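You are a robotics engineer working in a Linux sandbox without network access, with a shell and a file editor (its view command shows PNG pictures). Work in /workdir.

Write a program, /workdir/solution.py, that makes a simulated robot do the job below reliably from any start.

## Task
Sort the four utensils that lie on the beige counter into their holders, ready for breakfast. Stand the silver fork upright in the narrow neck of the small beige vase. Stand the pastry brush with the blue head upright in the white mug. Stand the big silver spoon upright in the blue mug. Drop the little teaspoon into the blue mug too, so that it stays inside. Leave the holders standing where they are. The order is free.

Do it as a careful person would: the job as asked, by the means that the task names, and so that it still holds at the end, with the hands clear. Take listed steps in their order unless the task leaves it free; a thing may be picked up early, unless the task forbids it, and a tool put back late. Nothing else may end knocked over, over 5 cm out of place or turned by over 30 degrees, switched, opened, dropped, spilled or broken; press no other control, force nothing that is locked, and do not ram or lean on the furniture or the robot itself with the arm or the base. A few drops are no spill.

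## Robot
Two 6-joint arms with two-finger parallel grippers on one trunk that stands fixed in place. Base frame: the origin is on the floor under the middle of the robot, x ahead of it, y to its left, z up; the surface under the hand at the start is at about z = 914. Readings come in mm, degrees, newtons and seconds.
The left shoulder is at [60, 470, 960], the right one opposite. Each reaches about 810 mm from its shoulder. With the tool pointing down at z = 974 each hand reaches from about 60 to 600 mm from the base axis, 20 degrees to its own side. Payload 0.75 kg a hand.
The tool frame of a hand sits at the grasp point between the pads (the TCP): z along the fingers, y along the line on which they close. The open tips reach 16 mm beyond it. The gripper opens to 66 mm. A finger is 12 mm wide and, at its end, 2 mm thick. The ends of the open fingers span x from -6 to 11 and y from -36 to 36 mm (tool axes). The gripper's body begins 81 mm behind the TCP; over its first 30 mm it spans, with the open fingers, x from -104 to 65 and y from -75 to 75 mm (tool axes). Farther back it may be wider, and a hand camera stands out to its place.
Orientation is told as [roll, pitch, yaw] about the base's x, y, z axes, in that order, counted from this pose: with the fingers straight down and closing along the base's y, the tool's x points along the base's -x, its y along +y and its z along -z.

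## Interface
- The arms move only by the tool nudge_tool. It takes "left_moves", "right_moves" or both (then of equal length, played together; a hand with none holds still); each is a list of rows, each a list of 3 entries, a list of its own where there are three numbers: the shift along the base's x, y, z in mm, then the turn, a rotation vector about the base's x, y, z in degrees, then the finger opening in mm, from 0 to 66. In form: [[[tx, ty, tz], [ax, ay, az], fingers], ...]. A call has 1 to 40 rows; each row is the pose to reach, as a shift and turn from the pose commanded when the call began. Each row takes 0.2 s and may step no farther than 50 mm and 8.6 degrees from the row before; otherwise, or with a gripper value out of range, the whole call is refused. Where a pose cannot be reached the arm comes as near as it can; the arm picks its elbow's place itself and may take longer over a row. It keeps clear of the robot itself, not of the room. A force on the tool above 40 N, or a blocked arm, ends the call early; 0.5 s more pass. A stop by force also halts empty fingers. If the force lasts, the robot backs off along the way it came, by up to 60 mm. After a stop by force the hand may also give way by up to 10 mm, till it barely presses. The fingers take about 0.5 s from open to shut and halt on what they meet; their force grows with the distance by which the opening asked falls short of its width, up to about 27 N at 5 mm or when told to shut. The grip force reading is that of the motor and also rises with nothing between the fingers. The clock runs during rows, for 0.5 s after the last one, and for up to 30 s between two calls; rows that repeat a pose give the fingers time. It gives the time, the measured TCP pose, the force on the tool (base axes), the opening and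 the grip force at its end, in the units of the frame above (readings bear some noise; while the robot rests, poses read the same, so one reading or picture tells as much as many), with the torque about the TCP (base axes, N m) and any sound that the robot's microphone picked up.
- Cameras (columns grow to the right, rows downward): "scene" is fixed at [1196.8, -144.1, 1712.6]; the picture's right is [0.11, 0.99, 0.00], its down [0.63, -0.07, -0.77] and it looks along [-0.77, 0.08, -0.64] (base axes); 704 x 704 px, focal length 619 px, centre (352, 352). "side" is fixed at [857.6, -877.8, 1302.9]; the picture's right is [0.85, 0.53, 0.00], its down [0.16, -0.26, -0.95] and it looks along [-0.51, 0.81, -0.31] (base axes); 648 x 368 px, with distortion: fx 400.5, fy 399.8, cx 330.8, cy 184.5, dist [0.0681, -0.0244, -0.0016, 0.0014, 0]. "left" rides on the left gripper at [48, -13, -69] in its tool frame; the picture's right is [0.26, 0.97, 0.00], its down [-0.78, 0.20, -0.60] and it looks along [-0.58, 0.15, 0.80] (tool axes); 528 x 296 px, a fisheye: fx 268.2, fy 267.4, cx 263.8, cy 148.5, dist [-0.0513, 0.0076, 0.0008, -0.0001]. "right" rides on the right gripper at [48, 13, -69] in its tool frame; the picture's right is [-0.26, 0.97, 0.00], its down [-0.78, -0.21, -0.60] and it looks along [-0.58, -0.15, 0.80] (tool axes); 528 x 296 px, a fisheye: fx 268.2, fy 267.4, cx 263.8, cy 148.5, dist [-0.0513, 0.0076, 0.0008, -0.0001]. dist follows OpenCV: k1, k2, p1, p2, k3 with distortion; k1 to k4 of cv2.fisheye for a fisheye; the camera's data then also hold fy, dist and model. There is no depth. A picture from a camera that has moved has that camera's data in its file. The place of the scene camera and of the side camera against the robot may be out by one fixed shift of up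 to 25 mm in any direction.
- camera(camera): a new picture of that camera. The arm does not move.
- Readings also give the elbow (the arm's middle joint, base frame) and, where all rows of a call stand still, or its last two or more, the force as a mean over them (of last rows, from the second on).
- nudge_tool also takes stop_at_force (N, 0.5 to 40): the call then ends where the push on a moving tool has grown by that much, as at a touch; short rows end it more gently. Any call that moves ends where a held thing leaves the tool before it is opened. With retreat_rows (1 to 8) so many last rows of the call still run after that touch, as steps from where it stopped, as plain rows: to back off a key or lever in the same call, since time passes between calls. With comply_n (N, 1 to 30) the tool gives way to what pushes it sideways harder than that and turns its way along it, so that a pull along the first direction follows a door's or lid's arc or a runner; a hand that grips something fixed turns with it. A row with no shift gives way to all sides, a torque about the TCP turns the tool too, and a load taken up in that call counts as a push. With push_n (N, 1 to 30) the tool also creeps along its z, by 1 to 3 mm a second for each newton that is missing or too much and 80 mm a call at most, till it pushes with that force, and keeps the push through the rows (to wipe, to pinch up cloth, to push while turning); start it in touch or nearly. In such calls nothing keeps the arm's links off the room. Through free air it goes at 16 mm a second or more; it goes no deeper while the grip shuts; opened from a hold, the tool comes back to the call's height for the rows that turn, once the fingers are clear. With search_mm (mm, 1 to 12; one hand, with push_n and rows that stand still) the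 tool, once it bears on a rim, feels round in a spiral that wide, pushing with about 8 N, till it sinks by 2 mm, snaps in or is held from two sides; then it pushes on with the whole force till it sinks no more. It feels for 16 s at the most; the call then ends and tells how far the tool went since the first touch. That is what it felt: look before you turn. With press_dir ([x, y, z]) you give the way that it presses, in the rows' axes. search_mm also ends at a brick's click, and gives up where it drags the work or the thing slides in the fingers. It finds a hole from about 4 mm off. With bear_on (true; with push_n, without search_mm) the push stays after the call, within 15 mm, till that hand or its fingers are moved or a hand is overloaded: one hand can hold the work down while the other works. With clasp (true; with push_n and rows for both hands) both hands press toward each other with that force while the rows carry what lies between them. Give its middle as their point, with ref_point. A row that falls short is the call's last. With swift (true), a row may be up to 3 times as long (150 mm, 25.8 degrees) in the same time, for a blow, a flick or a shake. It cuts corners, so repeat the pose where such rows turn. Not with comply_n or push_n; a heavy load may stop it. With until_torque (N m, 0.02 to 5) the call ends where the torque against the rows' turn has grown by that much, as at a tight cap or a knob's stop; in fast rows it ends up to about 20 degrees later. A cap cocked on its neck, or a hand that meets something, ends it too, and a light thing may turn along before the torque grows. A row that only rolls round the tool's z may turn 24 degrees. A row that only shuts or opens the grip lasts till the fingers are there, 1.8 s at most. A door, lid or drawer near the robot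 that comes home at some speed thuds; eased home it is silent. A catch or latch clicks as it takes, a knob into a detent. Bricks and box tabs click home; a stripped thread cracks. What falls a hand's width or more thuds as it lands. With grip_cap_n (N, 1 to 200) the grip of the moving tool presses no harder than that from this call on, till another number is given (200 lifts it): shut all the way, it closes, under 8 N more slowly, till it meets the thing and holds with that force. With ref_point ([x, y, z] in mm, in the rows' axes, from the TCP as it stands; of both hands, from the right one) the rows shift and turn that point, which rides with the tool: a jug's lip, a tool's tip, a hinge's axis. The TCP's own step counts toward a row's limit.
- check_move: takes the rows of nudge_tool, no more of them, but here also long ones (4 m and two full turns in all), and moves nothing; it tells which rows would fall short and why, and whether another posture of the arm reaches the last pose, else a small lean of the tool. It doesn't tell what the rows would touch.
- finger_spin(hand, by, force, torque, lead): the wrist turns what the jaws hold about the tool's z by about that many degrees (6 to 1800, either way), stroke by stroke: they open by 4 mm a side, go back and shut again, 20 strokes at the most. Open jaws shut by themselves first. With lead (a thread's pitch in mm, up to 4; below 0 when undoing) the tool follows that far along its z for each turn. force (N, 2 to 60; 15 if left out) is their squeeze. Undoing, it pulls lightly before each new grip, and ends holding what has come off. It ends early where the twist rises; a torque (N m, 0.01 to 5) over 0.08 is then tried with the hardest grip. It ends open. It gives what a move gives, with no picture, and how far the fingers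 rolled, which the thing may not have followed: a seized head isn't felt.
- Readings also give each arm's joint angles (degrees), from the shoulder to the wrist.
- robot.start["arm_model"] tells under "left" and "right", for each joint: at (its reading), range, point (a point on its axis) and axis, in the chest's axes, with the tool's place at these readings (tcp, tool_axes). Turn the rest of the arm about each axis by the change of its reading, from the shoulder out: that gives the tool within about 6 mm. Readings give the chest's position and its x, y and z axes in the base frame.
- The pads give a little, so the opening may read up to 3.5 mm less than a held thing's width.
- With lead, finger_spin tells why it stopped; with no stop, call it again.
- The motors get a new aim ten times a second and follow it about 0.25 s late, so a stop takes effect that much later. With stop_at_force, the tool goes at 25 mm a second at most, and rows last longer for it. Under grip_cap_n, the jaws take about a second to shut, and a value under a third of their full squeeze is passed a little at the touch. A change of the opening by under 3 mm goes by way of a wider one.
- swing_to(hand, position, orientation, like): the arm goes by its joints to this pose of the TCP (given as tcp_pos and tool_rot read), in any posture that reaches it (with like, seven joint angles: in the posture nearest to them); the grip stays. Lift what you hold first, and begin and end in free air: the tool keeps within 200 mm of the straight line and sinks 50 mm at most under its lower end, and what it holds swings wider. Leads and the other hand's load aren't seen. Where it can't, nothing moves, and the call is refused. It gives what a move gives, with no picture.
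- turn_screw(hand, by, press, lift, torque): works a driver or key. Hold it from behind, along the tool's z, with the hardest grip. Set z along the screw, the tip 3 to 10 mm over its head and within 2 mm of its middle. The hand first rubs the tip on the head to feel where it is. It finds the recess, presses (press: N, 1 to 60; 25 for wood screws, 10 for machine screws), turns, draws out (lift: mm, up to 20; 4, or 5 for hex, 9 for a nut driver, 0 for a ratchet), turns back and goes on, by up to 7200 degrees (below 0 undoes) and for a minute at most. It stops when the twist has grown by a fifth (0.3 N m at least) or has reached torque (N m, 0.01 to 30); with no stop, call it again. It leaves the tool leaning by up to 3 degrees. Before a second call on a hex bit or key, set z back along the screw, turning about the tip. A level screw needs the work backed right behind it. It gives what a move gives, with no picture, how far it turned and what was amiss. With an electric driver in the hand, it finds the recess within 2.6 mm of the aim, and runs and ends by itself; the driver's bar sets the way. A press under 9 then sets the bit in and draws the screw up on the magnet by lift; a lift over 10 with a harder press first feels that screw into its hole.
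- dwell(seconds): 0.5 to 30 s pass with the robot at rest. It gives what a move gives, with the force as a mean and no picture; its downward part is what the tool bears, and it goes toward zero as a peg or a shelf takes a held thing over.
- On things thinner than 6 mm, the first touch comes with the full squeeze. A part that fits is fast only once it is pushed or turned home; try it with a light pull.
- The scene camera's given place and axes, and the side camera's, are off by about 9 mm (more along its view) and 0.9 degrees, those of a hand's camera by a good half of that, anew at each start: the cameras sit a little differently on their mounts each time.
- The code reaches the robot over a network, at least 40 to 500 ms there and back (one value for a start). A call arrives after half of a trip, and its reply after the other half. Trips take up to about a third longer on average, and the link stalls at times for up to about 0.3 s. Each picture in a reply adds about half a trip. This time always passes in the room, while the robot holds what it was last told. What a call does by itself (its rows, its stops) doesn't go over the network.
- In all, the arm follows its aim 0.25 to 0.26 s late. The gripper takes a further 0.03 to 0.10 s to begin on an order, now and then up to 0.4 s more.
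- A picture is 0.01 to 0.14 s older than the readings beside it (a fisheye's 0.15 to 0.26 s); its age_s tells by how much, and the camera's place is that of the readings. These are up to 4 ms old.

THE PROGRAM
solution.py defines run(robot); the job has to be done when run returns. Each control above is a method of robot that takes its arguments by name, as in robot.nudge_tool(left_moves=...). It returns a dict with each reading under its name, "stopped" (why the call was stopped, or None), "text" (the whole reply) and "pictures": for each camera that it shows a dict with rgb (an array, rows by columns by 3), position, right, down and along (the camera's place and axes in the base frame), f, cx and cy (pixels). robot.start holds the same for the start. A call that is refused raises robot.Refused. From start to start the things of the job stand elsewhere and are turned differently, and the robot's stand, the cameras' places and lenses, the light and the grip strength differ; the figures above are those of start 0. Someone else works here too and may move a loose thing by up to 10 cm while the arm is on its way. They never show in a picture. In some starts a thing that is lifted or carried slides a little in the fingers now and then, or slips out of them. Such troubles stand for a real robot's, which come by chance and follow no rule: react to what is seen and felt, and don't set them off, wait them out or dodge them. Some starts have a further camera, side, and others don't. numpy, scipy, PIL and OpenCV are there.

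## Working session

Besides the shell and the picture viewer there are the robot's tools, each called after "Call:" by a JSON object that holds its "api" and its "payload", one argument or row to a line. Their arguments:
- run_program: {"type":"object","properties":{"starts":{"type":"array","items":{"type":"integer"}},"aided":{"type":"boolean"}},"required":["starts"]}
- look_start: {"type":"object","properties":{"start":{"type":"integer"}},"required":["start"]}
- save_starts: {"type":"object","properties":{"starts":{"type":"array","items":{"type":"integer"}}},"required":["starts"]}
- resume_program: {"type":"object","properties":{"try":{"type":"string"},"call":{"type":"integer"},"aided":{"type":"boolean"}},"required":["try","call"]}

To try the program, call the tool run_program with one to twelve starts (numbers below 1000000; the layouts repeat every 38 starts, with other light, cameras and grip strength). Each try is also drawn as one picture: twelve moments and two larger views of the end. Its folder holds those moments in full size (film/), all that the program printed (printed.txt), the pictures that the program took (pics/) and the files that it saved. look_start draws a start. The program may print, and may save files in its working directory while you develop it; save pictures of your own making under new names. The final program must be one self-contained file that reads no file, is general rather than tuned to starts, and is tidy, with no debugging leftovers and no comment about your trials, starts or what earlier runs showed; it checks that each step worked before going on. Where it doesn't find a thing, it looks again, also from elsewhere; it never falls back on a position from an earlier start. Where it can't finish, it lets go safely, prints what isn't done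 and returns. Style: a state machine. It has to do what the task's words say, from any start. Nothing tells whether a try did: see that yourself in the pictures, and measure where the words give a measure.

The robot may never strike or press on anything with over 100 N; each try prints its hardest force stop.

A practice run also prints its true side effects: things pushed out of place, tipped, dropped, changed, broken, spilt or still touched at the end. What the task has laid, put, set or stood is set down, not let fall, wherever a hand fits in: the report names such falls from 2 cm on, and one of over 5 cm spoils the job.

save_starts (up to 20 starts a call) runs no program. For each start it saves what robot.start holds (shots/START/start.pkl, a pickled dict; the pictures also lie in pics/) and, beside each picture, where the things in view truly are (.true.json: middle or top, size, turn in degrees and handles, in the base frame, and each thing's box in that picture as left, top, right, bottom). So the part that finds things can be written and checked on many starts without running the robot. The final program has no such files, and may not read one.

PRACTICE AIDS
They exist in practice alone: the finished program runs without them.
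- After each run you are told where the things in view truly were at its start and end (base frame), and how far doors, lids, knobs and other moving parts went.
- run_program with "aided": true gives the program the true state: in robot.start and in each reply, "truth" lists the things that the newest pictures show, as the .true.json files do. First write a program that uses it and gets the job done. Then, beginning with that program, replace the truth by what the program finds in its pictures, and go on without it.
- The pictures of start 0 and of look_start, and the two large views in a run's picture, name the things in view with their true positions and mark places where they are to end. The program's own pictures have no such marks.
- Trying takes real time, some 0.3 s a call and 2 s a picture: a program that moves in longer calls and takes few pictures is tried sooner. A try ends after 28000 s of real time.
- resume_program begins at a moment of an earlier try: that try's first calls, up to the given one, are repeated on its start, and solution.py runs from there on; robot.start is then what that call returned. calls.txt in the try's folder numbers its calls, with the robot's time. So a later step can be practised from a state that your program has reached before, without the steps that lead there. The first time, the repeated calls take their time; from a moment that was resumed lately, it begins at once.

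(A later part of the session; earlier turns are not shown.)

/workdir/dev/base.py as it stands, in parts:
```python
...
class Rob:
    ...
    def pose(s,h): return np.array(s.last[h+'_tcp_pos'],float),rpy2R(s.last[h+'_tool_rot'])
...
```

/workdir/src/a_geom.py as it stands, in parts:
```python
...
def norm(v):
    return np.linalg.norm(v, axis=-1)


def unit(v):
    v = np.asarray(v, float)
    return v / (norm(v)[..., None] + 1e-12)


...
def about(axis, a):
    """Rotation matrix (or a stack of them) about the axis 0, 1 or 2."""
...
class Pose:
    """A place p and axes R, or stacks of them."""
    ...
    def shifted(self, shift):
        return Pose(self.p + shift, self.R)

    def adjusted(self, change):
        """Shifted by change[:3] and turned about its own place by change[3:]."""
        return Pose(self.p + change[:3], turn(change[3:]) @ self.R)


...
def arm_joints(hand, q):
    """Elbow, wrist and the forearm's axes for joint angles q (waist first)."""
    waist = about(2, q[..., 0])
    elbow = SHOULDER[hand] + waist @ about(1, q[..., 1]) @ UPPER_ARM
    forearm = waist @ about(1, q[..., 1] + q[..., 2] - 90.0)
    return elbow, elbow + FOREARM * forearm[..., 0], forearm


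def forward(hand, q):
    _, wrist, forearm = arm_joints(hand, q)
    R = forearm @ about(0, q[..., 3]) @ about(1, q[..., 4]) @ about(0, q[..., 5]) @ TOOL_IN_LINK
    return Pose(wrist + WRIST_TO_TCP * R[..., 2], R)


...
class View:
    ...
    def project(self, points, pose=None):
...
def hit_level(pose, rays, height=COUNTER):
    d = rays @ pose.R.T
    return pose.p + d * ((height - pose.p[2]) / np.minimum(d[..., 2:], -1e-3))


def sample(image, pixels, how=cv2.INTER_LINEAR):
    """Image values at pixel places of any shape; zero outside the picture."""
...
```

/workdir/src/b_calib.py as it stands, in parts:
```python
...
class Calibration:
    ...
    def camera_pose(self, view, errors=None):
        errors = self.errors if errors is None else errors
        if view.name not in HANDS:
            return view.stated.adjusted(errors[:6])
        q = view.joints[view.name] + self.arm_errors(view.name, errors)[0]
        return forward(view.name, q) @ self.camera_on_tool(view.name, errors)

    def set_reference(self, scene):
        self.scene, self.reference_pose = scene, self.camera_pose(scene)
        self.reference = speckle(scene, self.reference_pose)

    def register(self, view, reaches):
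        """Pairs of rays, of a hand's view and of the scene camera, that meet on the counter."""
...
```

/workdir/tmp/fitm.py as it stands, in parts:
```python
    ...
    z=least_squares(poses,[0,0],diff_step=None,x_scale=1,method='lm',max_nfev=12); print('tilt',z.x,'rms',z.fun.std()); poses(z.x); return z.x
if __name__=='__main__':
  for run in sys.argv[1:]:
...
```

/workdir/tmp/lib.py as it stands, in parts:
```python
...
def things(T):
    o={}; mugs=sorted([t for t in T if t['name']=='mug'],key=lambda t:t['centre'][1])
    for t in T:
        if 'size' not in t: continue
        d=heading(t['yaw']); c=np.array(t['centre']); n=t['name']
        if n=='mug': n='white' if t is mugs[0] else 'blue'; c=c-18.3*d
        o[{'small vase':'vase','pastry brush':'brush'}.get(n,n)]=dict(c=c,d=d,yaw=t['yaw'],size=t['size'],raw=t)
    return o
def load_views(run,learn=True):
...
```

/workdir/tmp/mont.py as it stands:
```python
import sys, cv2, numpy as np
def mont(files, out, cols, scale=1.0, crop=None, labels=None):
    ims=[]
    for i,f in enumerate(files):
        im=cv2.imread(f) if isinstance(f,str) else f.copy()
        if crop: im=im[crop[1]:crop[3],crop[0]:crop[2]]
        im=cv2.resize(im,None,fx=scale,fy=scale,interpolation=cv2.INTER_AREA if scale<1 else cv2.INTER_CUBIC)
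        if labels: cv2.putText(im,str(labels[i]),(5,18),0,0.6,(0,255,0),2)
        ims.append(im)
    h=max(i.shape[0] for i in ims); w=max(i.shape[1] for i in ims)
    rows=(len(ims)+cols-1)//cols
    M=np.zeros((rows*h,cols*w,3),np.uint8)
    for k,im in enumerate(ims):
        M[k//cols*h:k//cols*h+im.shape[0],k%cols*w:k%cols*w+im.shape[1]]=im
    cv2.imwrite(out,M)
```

```bash
cd /workdir/tmp; cat > t2.py <<'E'
from lib import *
for run in ('003_start0','003_start12','004_start0','004_start12'):
    cal,views,start=load_views(run,True)
    for v in views: v.cache={}
    pickle.dump((cal.errors,[(v.name,v.pose.p,v.pose.R) for v in views]),open(f'cal_{run}.pkl','wb'))
    print(run,len(views),len(cal.ties),cal.errors.reshape(5,6))
E
cat >> lib.py <<'E'
def cached(run):
    cal,views,start=load_views(run,False)
    e,P=pickle.load(open(f'/workdir/tmp/cal_{run}.pkl','rb')); cal.errors=e
    for v in views: v.pose=cal.camera_pose(v)
    return cal,views,start
def bgr(v): return np.ascontiguousarray(v.rgb[...,::-1])
E
time python t2.py; python - <<'E'
import sys; sys.path.insert(0,'/workdir/tmp')
from lib import *
cal,views,start=cached('003_start0')
V=[v for v in views if v.name in HANDS]
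mont([bgr(v) for v in V[:32]],'/workdir/tmp/m1.png',4,0.85,labels=range(32))
E
```

```text
003_start0 39 37 [[-25.58  23.76 -33.24   0.3    0.64   0.5 ]
 [  0.64  -0.27   0.4   -0.5    0.53   3.02]
 [  2.82  -5.56  -1.51   0.19   0.15   0.09]
 [ -0.01   0.03  -0.36   1.     0.33  -2.6 ]
 [ -5.77   4.8    6.23   0.56  -0.14  -0.09]]
003_start12 39 37 [[  1.33  14.34 -19.43  -0.48   0.31   1.33]
 [  0.75  -0.01   0.19  -0.09  -0.08   0.27]
 [ 13.55  -4.29 -16.09  -0.33   0.16   0.01]
 [ -1.27  -0.08  -0.55   5.11  -1.59  -3.45]
 [  0.21   1.36  -2.82   0.28  -0.11  -0.06]]
004_start0 23 10 [[-25.11  21.14 -33.94   0.33   0.65   0.38]
 [  0.63   0.07  -0.01  -0.55   0.61   3.03]
 [  3.04  -5.43  -1.73   0.25   0.13   0.09]
 [ -0.02   0.12  -0.36   0.89   0.2   -2.6 ]
 [ -5.08   4.17   6.3    0.38  -0.21  -0.09]]
004_start12 28 15 [[ -3.02   2.97 -22.25  -0.1    0.28   0.75]
 [  0.47   0.17  -0.12  -0.01   0.01   0.47]
 [ 12.14  -1.51 -14.18  -0.1    0.05  -0.01]
 [ -1.15  -0.95   0.61   5.19  -1.93  -3.24]
 [ -0.75  -0.03   0.24   0.17  -0.37  -0.05]]
real	2m59.662s
user	2m55.777s
sys	0m6.795s
```

View /workdir/tmp/m1.png

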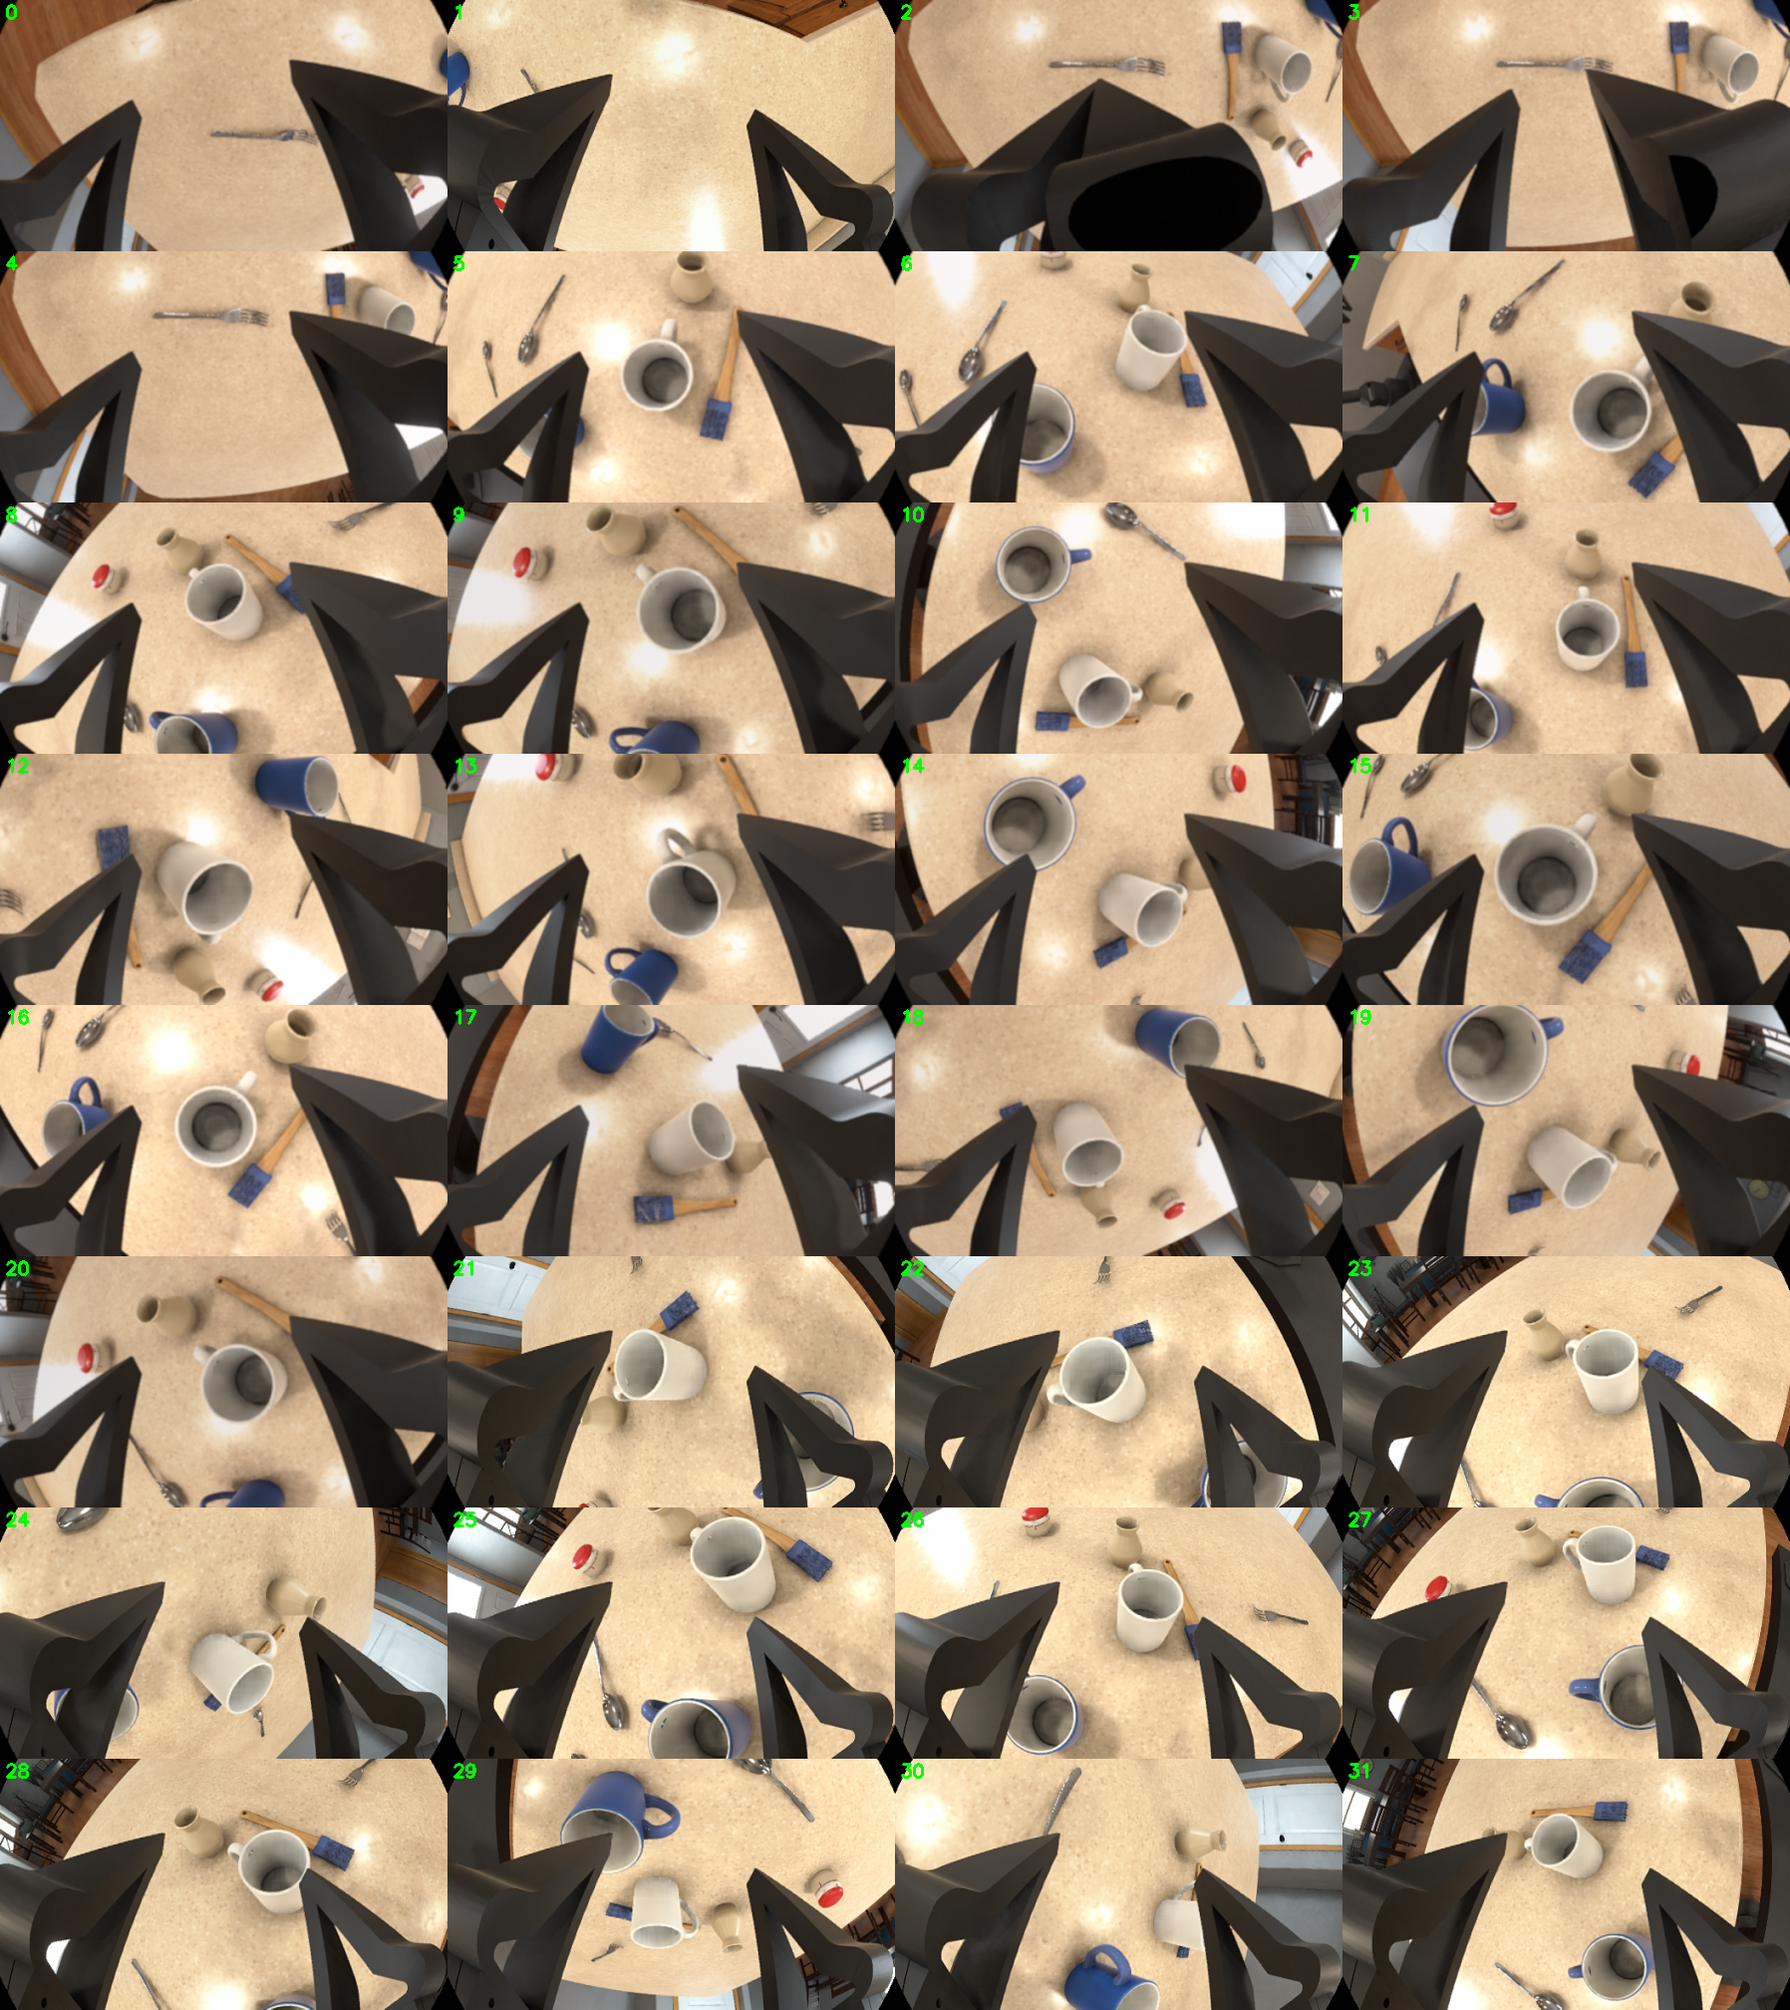

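```bash
cd /workdir/tmp; cat > t3.py <<'E'
from lib import *
def grid(im,S,x0,y0,step=10,flip=True):
    h,w=im.shape[:2]
    for x in range(int(np.ceil(x0/step))*step,int(x0+w/S)+1,step):
        u=int((x-x0)*S); cv2.line(im,(u,0),(u,6),(0,255,0),1); 
        if x%20==0: cv2.putText(im,str(x),(u-8,18),0,0.35,(0,160,0),1)
        for y in range(int(np.ceil(y0/step))*step,int(y0+h/S)+1,step):
            v=h-1-int((y-y0)*S); im[max(v-1,0):v+1,max(u-1,0):u+1]=(0,0,255)
    for y in range(int(np.ceil(y0/step))*step,int(y0+h/S)+1,step):
        v=h-1-int((y-y0)*S)
        if y%20==0: cv2.putText(im,str(y),(0,v+4),0,0.35,(0,160,0),1)
    return im
def plane(v,o,ex,ey,xr,yr,S=3):
    X,Y=np.meshgrid(np.arange(xr[0],xr[1],1/S),np.arange(yr[0],yr[1],1/S)[::-1])
    P=o+X[...,None]*ex+Y[...,None]*ey
    return grid(sample(bgr(v),v.project(P),cv2.INTER_CUBIC).copy(),S,xr[0],yr[0])
if __name__=='__main__':
  ims=[];lab=[]
  for run in ('003_start0','003_start12'):
    cal,views,start=cached(run); O=things(start['truth'])
    for n in ('vase','blue'):
        c=O[n]['c'].copy(); c[2]=914
        cand=[]
        for v in views:
            d=c+[0,0,45]-v.pose.p; el=np.degrees(np.arctan2(-d[2],norm(d[:2]))); u=v.project(c+[0,0,45])
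            if 20<u[0]<v.rgb.shape[1]-20 and 20<u[1]<(v.rgb.shape[0] if v.name=='scene' else 220): cand.append((el,norm(d),v))
        cand.sort(key=lambda t:t[0]+t[1]/30)
        for el,dist,v in cand[:4]:
            d=unit((c-v.pose.p)*[1,1,0]); ims.append(plane(v,c,np.cross(d,UP),UP,(-70,70),(-25,125))); lab.append('%s %.0f %.0f'%(v.name,el,dist))
  mont(ims,'m1.png',4,1,labels=lab)
E
python t3.py
```

```text
(no output)
```

View /workdir/tmp/m1.png

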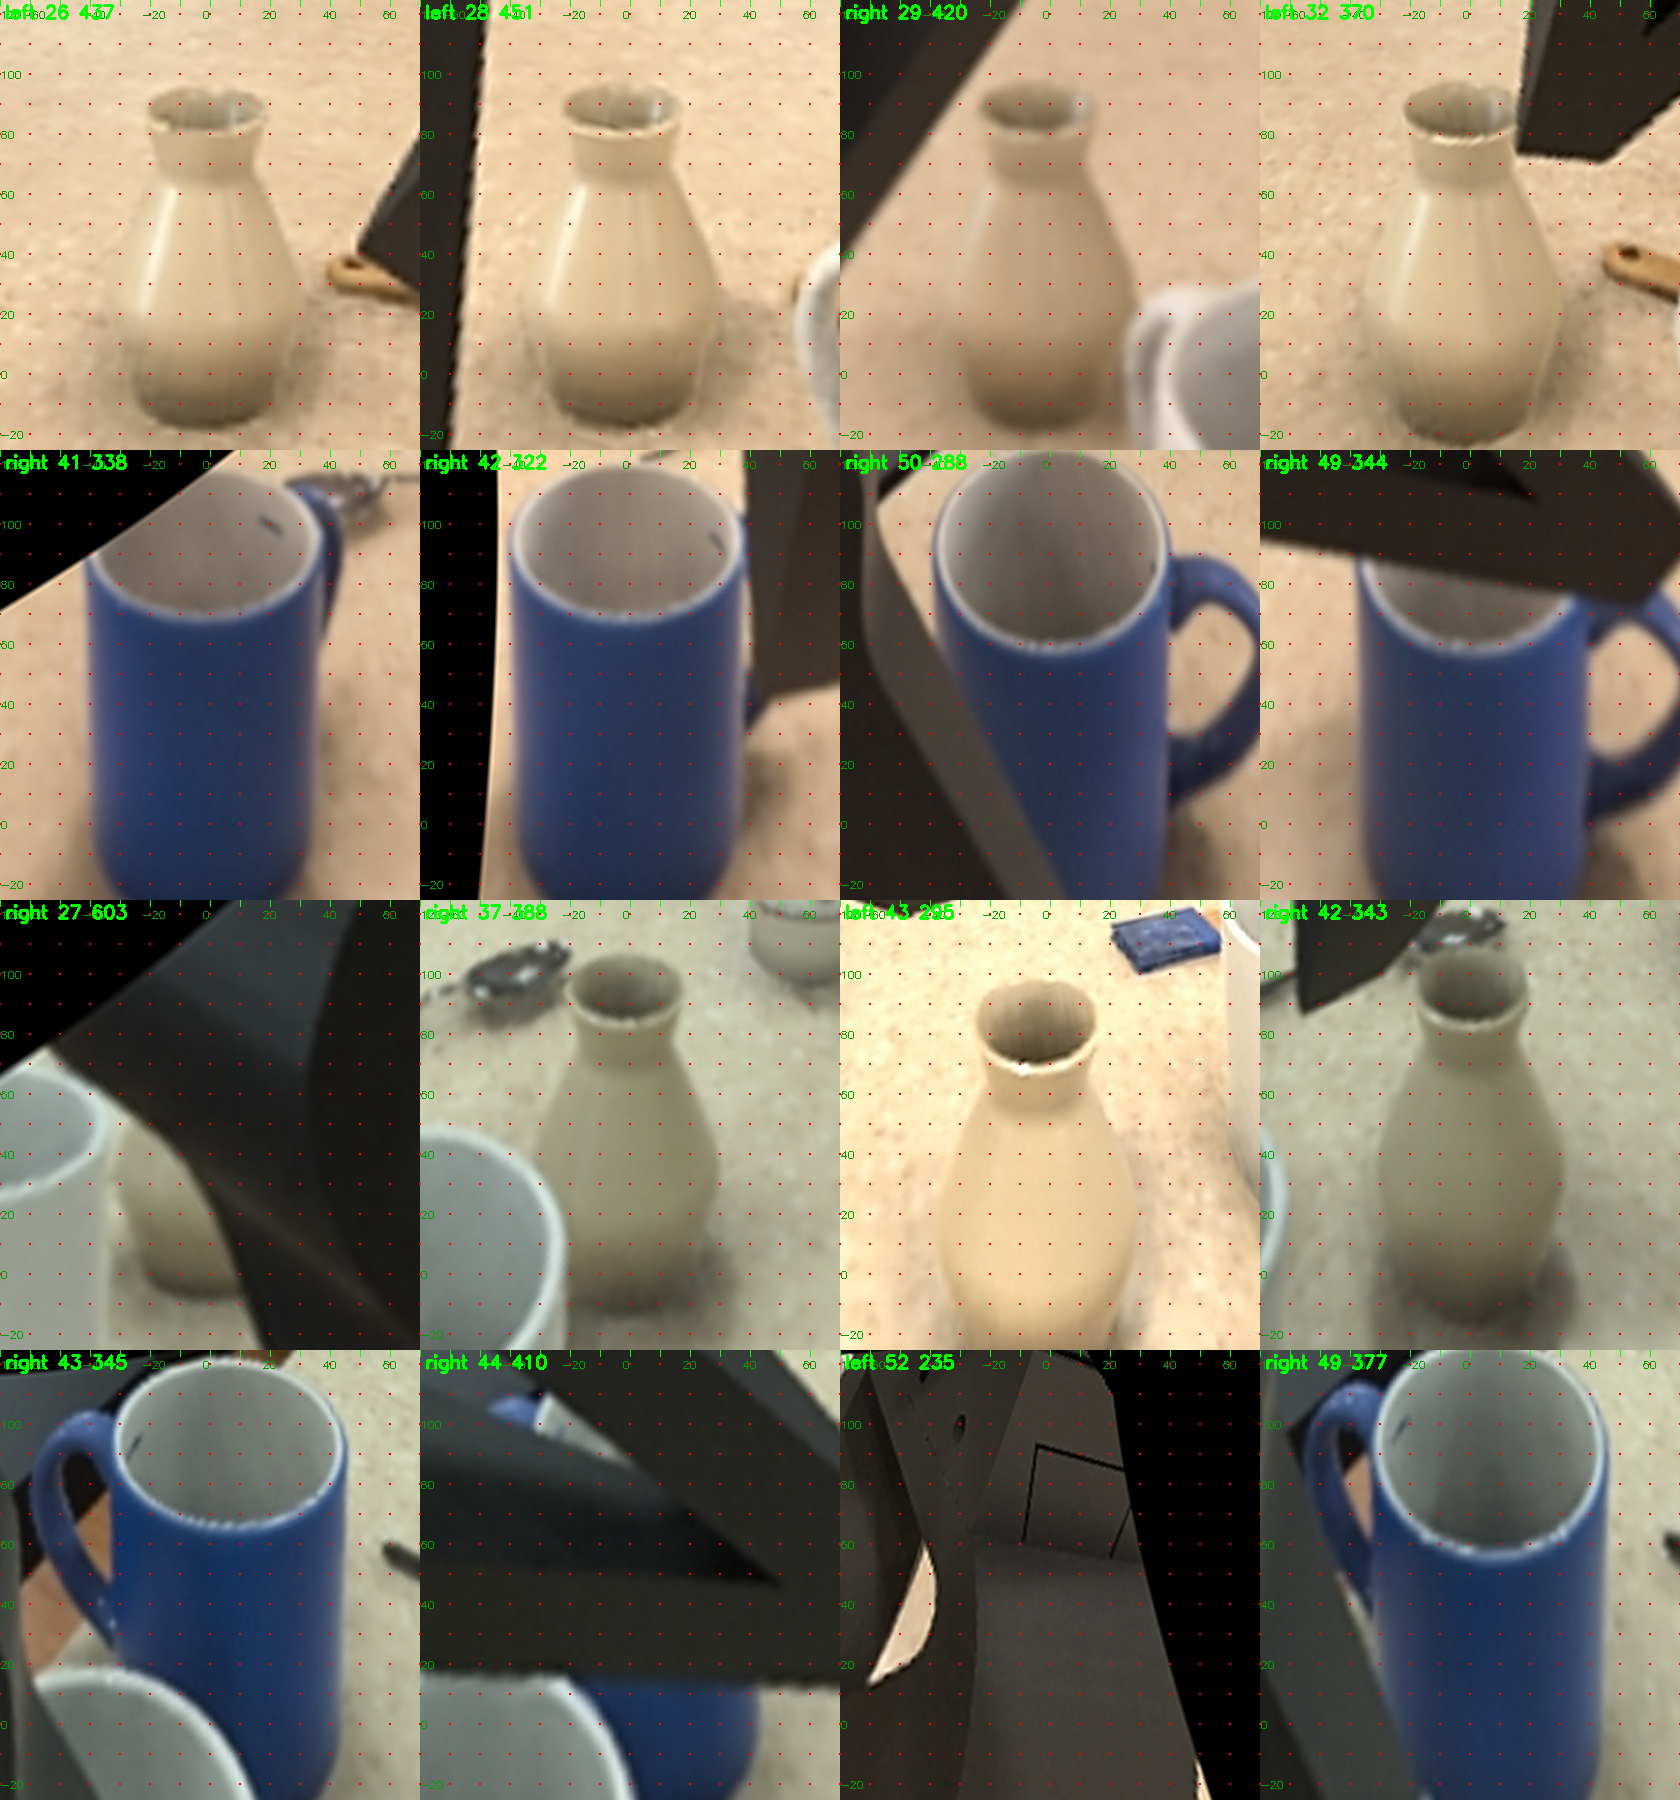

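```bash
cd /workdir/tmp; cat > t4.py <<'E'
from lib import *
import os
D={}
for run in ('003_start0','003_start12'):
    f=f'ties_{run}.pkl'
    if not os.path.exists(f):
        cal,views,start=cached(run); cal.set_reference(cal.scene); T=[]
        for v in views:
            if v.name in HANDS:
                p=cal.register(v,(12,4))
                if p is not None:
                    k=np.linspace(0,len(p[0])-1,min(len(p[0]),40)).astype(int); T.append((v.name,v.joints[v.name],p[0][k],p[1][k]))
        pickle.dump((T,cal.errors,{h:(m.p,m.R) for h,m in cal.mount.items()},(cal.scene.stated.p,cal.scene.stated.R)),open(f,'wb'))
    D[run]=pickle.load(open(f,'rb'))
def torq(h,q):
    el,w,F=arm_joints(h,q); P=forward(h,q); z=P.R[...,2]
    com=w+100*z; g=np.array([0,0,-1.]); y=about(2,q[...,0])[...,1]
    def t(o,ax,ms): return sum(m*(np.cross(c-o,g)*ax).sum(-1) for m,c in ms)/300
    ms=[(1,com),(0.7,(el+w)/2)]
    ax5=(F@about(0,q[...,3]))[...,1]
    return np.stack([0*q[...,0],t(SHOULDER[h],y,ms+[(0.7,(el+SHOULDER[h])/2)]),t(el,y,ms),3*t(w,F[...,0],ms[:1]),3*t(w,ax5,ms[:1]),3*t(P.p,z,[(0.2,P.p-80*P.R[...,0])])],-1)
for run,(T,e0,M,S) in D.items():
    M={h:Pose(*m) for h,m in M.items()}; S=Pose(*S)
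    for opts in ('','g','s','f','h','gsfh'):
        dd=np.r_[SCENE_DOUBT+2*(JOINT_DOUBT+MOUNT_DOUBT),[2. if 'g' in opts else 1e-6]*12,[10. if 's' in opts else 1e-6]*6,[0.02 if 'f' in opts else 1e-8]*3,[5. if 'h' in opts else 1e-6]]
        def res(x,raw=False):
            e=x*dd; sc=S.adjusted(e[:6]); out=[]
            for i,h in enumerate(HANDS):
                TT=[t for t in T if t[0]==h]; Q=np.array([t[1] for t in TT]); a=e[6+12*i:18+12*i]
                C=(forward(h,Q+a[:6]+torq(h,Q)*e[30+6*i:36+6*i])@M[h].adjusted(a[6:])).shifted(e[42+3*i:45+3*i])
                for k,t in enumerate(TT):
                    out.append((hit_level(C[k],t[2]*[1+e[48+i],1+e[48+i],1],914+e[51])-hit_level(sc,t[3]*[1+e[50],1+e[50],1],914+e[51]))[:,:2])
            if raw: return out
            m=np.concatenate(out).ravel()/1.5
            return np.r_[m/(1+(m/2)**2)**.25,x]
        r=least_squares(res,np.r_[e0,np.zeros(22)]/dd,method='lm'); e=r.x*dd; o=res(r.x,True)
        print(run,opts,'cost %.0f'%r.cost,'rms %.2f'%np.sqrt((np.concatenate(o)**2).sum(1).mean()),'scene hit',hit_level(S.adjusted(e[:6]),np.array([0,0,1.])))
        print('   ',e[:6],e[6:18],e[18:30],'\n   g',e[30:42],'s',e[42:48],'f',e[48:51]*100,'h',e[51])
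E
time python t4.py
```

```text
003_start0  cost 84 rms 0.49 scene hit [224.28 -23.53 914.  ]
    [-25.57  24.   -33.31   0.3    0.65   0.52] [ 0.64 -0.29  0.42 -0.5   0.53  3.01  2.89 -5.46 -1.62  0.21  0.15  0.09] [ 0.01  0.03 -0.36  0.99  0.33 -2.6  -5.75  4.83  6.24  0.56 -0.15 -0.09] 
   g [ 0.  0.  0. -0. -0.  0.  0. -0. -0. -0. -0.  0.] s [0. 0. 0. 0. 0. 0.] f [ 0. -0. -0.] h 0.0
003_start0 g cost 67 rms 0.43 scene hit [224.47 -23.43 914.  ]
    [-25.88  23.45 -33.42   0.3    0.64   0.47] [ 0.63 -0.28  0.52 -0.51  0.51  3.01  2.83 -5.71 -1.93  0.17  0.13  0.09] [-0.    0.04 -0.27  1.    0.36 -2.59 -5.82  4.81  6.2   0.55 -0.17 -0.09] 
   g [ 0.    0.03 -0.09 -0.15 -0.04 -0.14  0.   -0.   -0.07 -0.02 -0.07  0.34] s [ 0. -0.  0.  0.  0.  0.] f [-0. -0. -0.] h 0.0
003_start0 s cost 73 rms 0.45 scene hit [227.27 -26.52 914.  ]
    [-22.96  13.58 -32.99   0.31   0.65   0.07] [ 0.23 -0.15  0.39 -0.51  0.48  3.03  2.58 -5.47 -0.99  0.2   0.17  0.09] [-0.42  0.02 -0.37  0.99  0.33 -2.6  -5.7   4.81  6.25  0.55 -0.15 -0.09] 
   g [ 0.  0. -0. -0. -0.  0.  0. -0. -0.  0.  0.  0.] s [ 6.07 -1.41  1.91 -0.33 -1.99  0.  ] f [ 0. -0.  0.] h 0.0
003_start0 f cost 78 rms 0.47 scene hit [224.56 -23.46 914.  ]
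    [-22.15  24.35 -29.87   0.28   0.61   0.54] [ 0.66 -0.27  0.41 -0.49  0.53  3.02  2.42 -5.36 -1.11  0.21  0.16  0.09] [ 0.02  0.02 -0.37  0.98  0.31 -2.62 -5.55  4.76  6.01  0.54 -0.14 -0.09] 
   g [ 0.  0. -0. -0.  0.  0.  0. -0. -0.  0. -0. -0.] s [ 0. -0.  0.  0.  0.  0.] f [ 0.31 -0.11 -0.45] h 0.0
003_start0 h cost 81 rms 0.48 scene hit [225.5  -23.66 914.  ]
    [-25.06  24.08 -33.74   0.3    0.64   0.52] [ 0.66 -0.23  0.41 -0.5   0.51  3.02  2.79 -5.51 -1.45  0.2   0.16  0.09] [-0.01  0.08 -0.37  0.99  0.31 -2.61 -5.84  4.84  6.44  0.57 -0.14 -0.09] 
   g [ 0.  0.  0. -0. -0.  0.  0. -0.  0.  0. -0. -0.] s [-0.  0.  0.  0.  0.  0.] f [ 0. -0. -0.] h -0.7249469445953672
003_start0 gsfh cost 64 rms 0.42 scene hit [225.7 -26.2 914. ]
    [-21.83  13.73 -30.21   0.29   0.62   0.07] [ 0.24 -0.2   0.47 -0.5   0.5   3.03  2.44 -5.6  -1.41  0.16  0.15  0.09] [-0.42 -0.01 -0.33  0.99  0.36 -2.6  -5.43  4.87  5.56  0.55 -0.18 -0.09] 
   g [ 0.    0.02 -0.07 -0.12 -0.03 -0.05  0.    0.01 -0.04 -0.07 -0.11  0.16] s [ 6.   -1.76  1.88 -0.54 -1.67  0.67] f [ 0.19 -0.14 -0.26] h 1.250344008538473
003_start12  cost 374 rms 1.15 scene hit [205.81 -13.15 914.  ]
    [  1.69  14.54 -19.24  -0.49   0.32   1.32] [  0.74  -0.     0.18  -0.08  -0.08   0.27  13.51  -4.24 -16.2   -0.33   0.17   0.01] [-1.28 -0.08 -0.56  5.11 -1.59 -3.45  0.15  1.34 -2.97  0.29 -0.09 -0.06] 
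   g [ 0.  0.  0. -0.  0.  0.  0.  0. -0. -0. -0.  0.] s [ 0.  0.  0.  0. -0.  0.] f [-0.  0. -0.] h 0.0
003_start12 g cost 276 rms 0.95 scene hit [205.75 -13.06 914.  ]
    [ -0.08  12.49 -20.79  -0.43   0.31   1.23] [  0.68  -0.04   0.58  -0.1   -0.13   0.27  13.22  -4.45 -16.51  -0.37   0.13   0.01] [-1.26 -0.32  0.5   5.12 -1.66 -3.44 -0.73  1.11 -2.69  0.22 -0.1  -0.06] 
   g [ 0.    0.05 -0.28 -0.25 -0.03  0.11  0.    0.05 -0.62 -0.05  0.06  2.62] s [ 0.  0.  0.  0. -0.  0.] f [0. 0. 0.] h 0.0
003_start12 s cost 274 rms 0.99 scene hit [204.71 -15.27 914.  ]
    [  1.3    5.27 -16.08  -0.44   0.27   0.83] [  0.13  -0.04   0.28  -0.13  -0.22   0.22  13.35  -3.98 -14.15  -0.27   0.14   0.01] [-1.61 -0.12 -0.57  5.11 -1.67 -3.38  0.26  1.08 -2.5   0.21 -0.08 -0.06] 
   g [ 0.  0.  0. -0.  0.  0.  0. -0. -0.  0.  0.  0.] s [ 3.92  2.16  2.08 -4.24 -3.48  0.26] f [ 0. -0.  0.] h 0.0
003_start12 f cost 344 rms 1.09 scene hit [206.52 -12.88 914.  ]
    [ 9.42 16.32 -5.61 -0.57  0.19  1.39] [  0.8    0.02   0.17  -0.07  -0.07   0.3   12.1   -3.81 -14.3   -0.34   0.17   0.01] [-1.24 -0.09 -0.59  5.08 -1.64 -3.49  0.24  0.99 -2.88  0.24 -0.09 -0.06] 
   g [ 0.  0.  0. -0.  0.  0.  0. -0. -0. -0. -0.  0.] s [-0.  0.  0. -0. -0.  0.] f [ 0.96 -0.02 -1.53] h 0.0
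003_start12 h cost 371 rms 1.14 scene hit [206.73 -13.24 914.  ]
    [  2.18  14.64 -19.85  -0.5    0.33   1.33] [  0.76   0.05   0.18  -0.09  -0.1    0.28  13.41  -4.29 -15.99  -0.34   0.18   0.01] [-1.3  -0.01 -0.57  5.11 -1.62 -3.45  0.06  1.37 -2.79  0.3  -0.09 -0.07] 
   g [ 0.  0.  0. -0. -0.  0.  0.  0. -0. -0. -0.  0.] s [ 0.  0.  0.  0. -0.  0.] f [ 0.  0. -0.] h -0.8428953142465961
003_start12 gsfh cost 215 rms 0.84 scene hit [204.74 -14.51 914.  ]
    [  3.02   5.01 -10.93  -0.4    0.18   0.83] [  0.18  -0.01   0.16  -0.11  -0.18   0.25  13.05  -3.92 -14.25  -0.29   0.13   0.01] [-1.5   0.13  0.1   5.11 -1.67 -3.38 -0.61  0.52 -1.55  0.12 -0.15 -0.06] 
   g [ 0.    0.    0.02 -0.08 -0.03 -0.19  0.   -0.07 -0.52 -0.02  0.02  1.71] s [ 3.    2.2   1.27 -3.76 -3.45  0.76] f [ 0.21  0.36 -0.65] h 0.17460443526251754
real	1m10.754s
user	1m11.517s
sys	0m0.551s
```

```bash
cd /workdir/tmp; cat > t5.py <<'E'
from lib import *
from t3 import plane
ims=[];lab=[]
R=[cached(r) for r in ('003_start0','004_start0','004_start12')]
for n in ('fork','brush','spoon','teaspoon'):
    cand=[]
    for cal,views,start in R:
        for v in views:
            if v.name=='scene' or not v.truth: continue
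            try: o=things(v.truth)[n]
            except KeyError: continue
            if o['c'][2]>930: continue
            L=o['size'][0]; c=o['c']; d=c-v.pose.p; u=v.project([c-o['d']*L/2,c,c+o['d']*L/2])
            ok=((u>5).all() and (u[:,0]<523).all() and (u[:,1]<290).all())
            if not ok: continue
            line=sample(v.rgb,v.project(c+np.linspace(-.5,.5,30)[:,None]*L*o['d']+25*np.cross(UP,o['d']))).mean(-1)
            line2=sample(v.rgb,v.project(c+np.linspace(-.5,.5,30)[:,None]*L*o['d']-25*np.cross(UP,o['d']))).mean(-1)
            if (np.r_[line,line2]<80).mean()>.1: continue
            cand.append((norm(d),np.degrees(np.arctan2(-d[2],norm(d[:2]))),v,o))
    cand.sort(key=lambda t:t[0])
    for dist,el,v,o in cand[:6]:
        c=o['c']-o['d']*o['size'][0]/2; c[2]=920
        side=np.cross(UP,o['d']); d=v.pose.p-o['c']
        ims.append(plane(v,c,o['d'],side,(-10,220),(-35,35),S=3.6)); lab.append('          %s cam %.0f %.0f %.0f'%(v.name,d@o['d'],d@side,d[2]))
    while len(ims)%2: ims.append(ims[-1]*0); lab.append('')
mont(ims,'m1.png',2,1,labels=lab)
E
python t5.py
```

```text
(no output)
```

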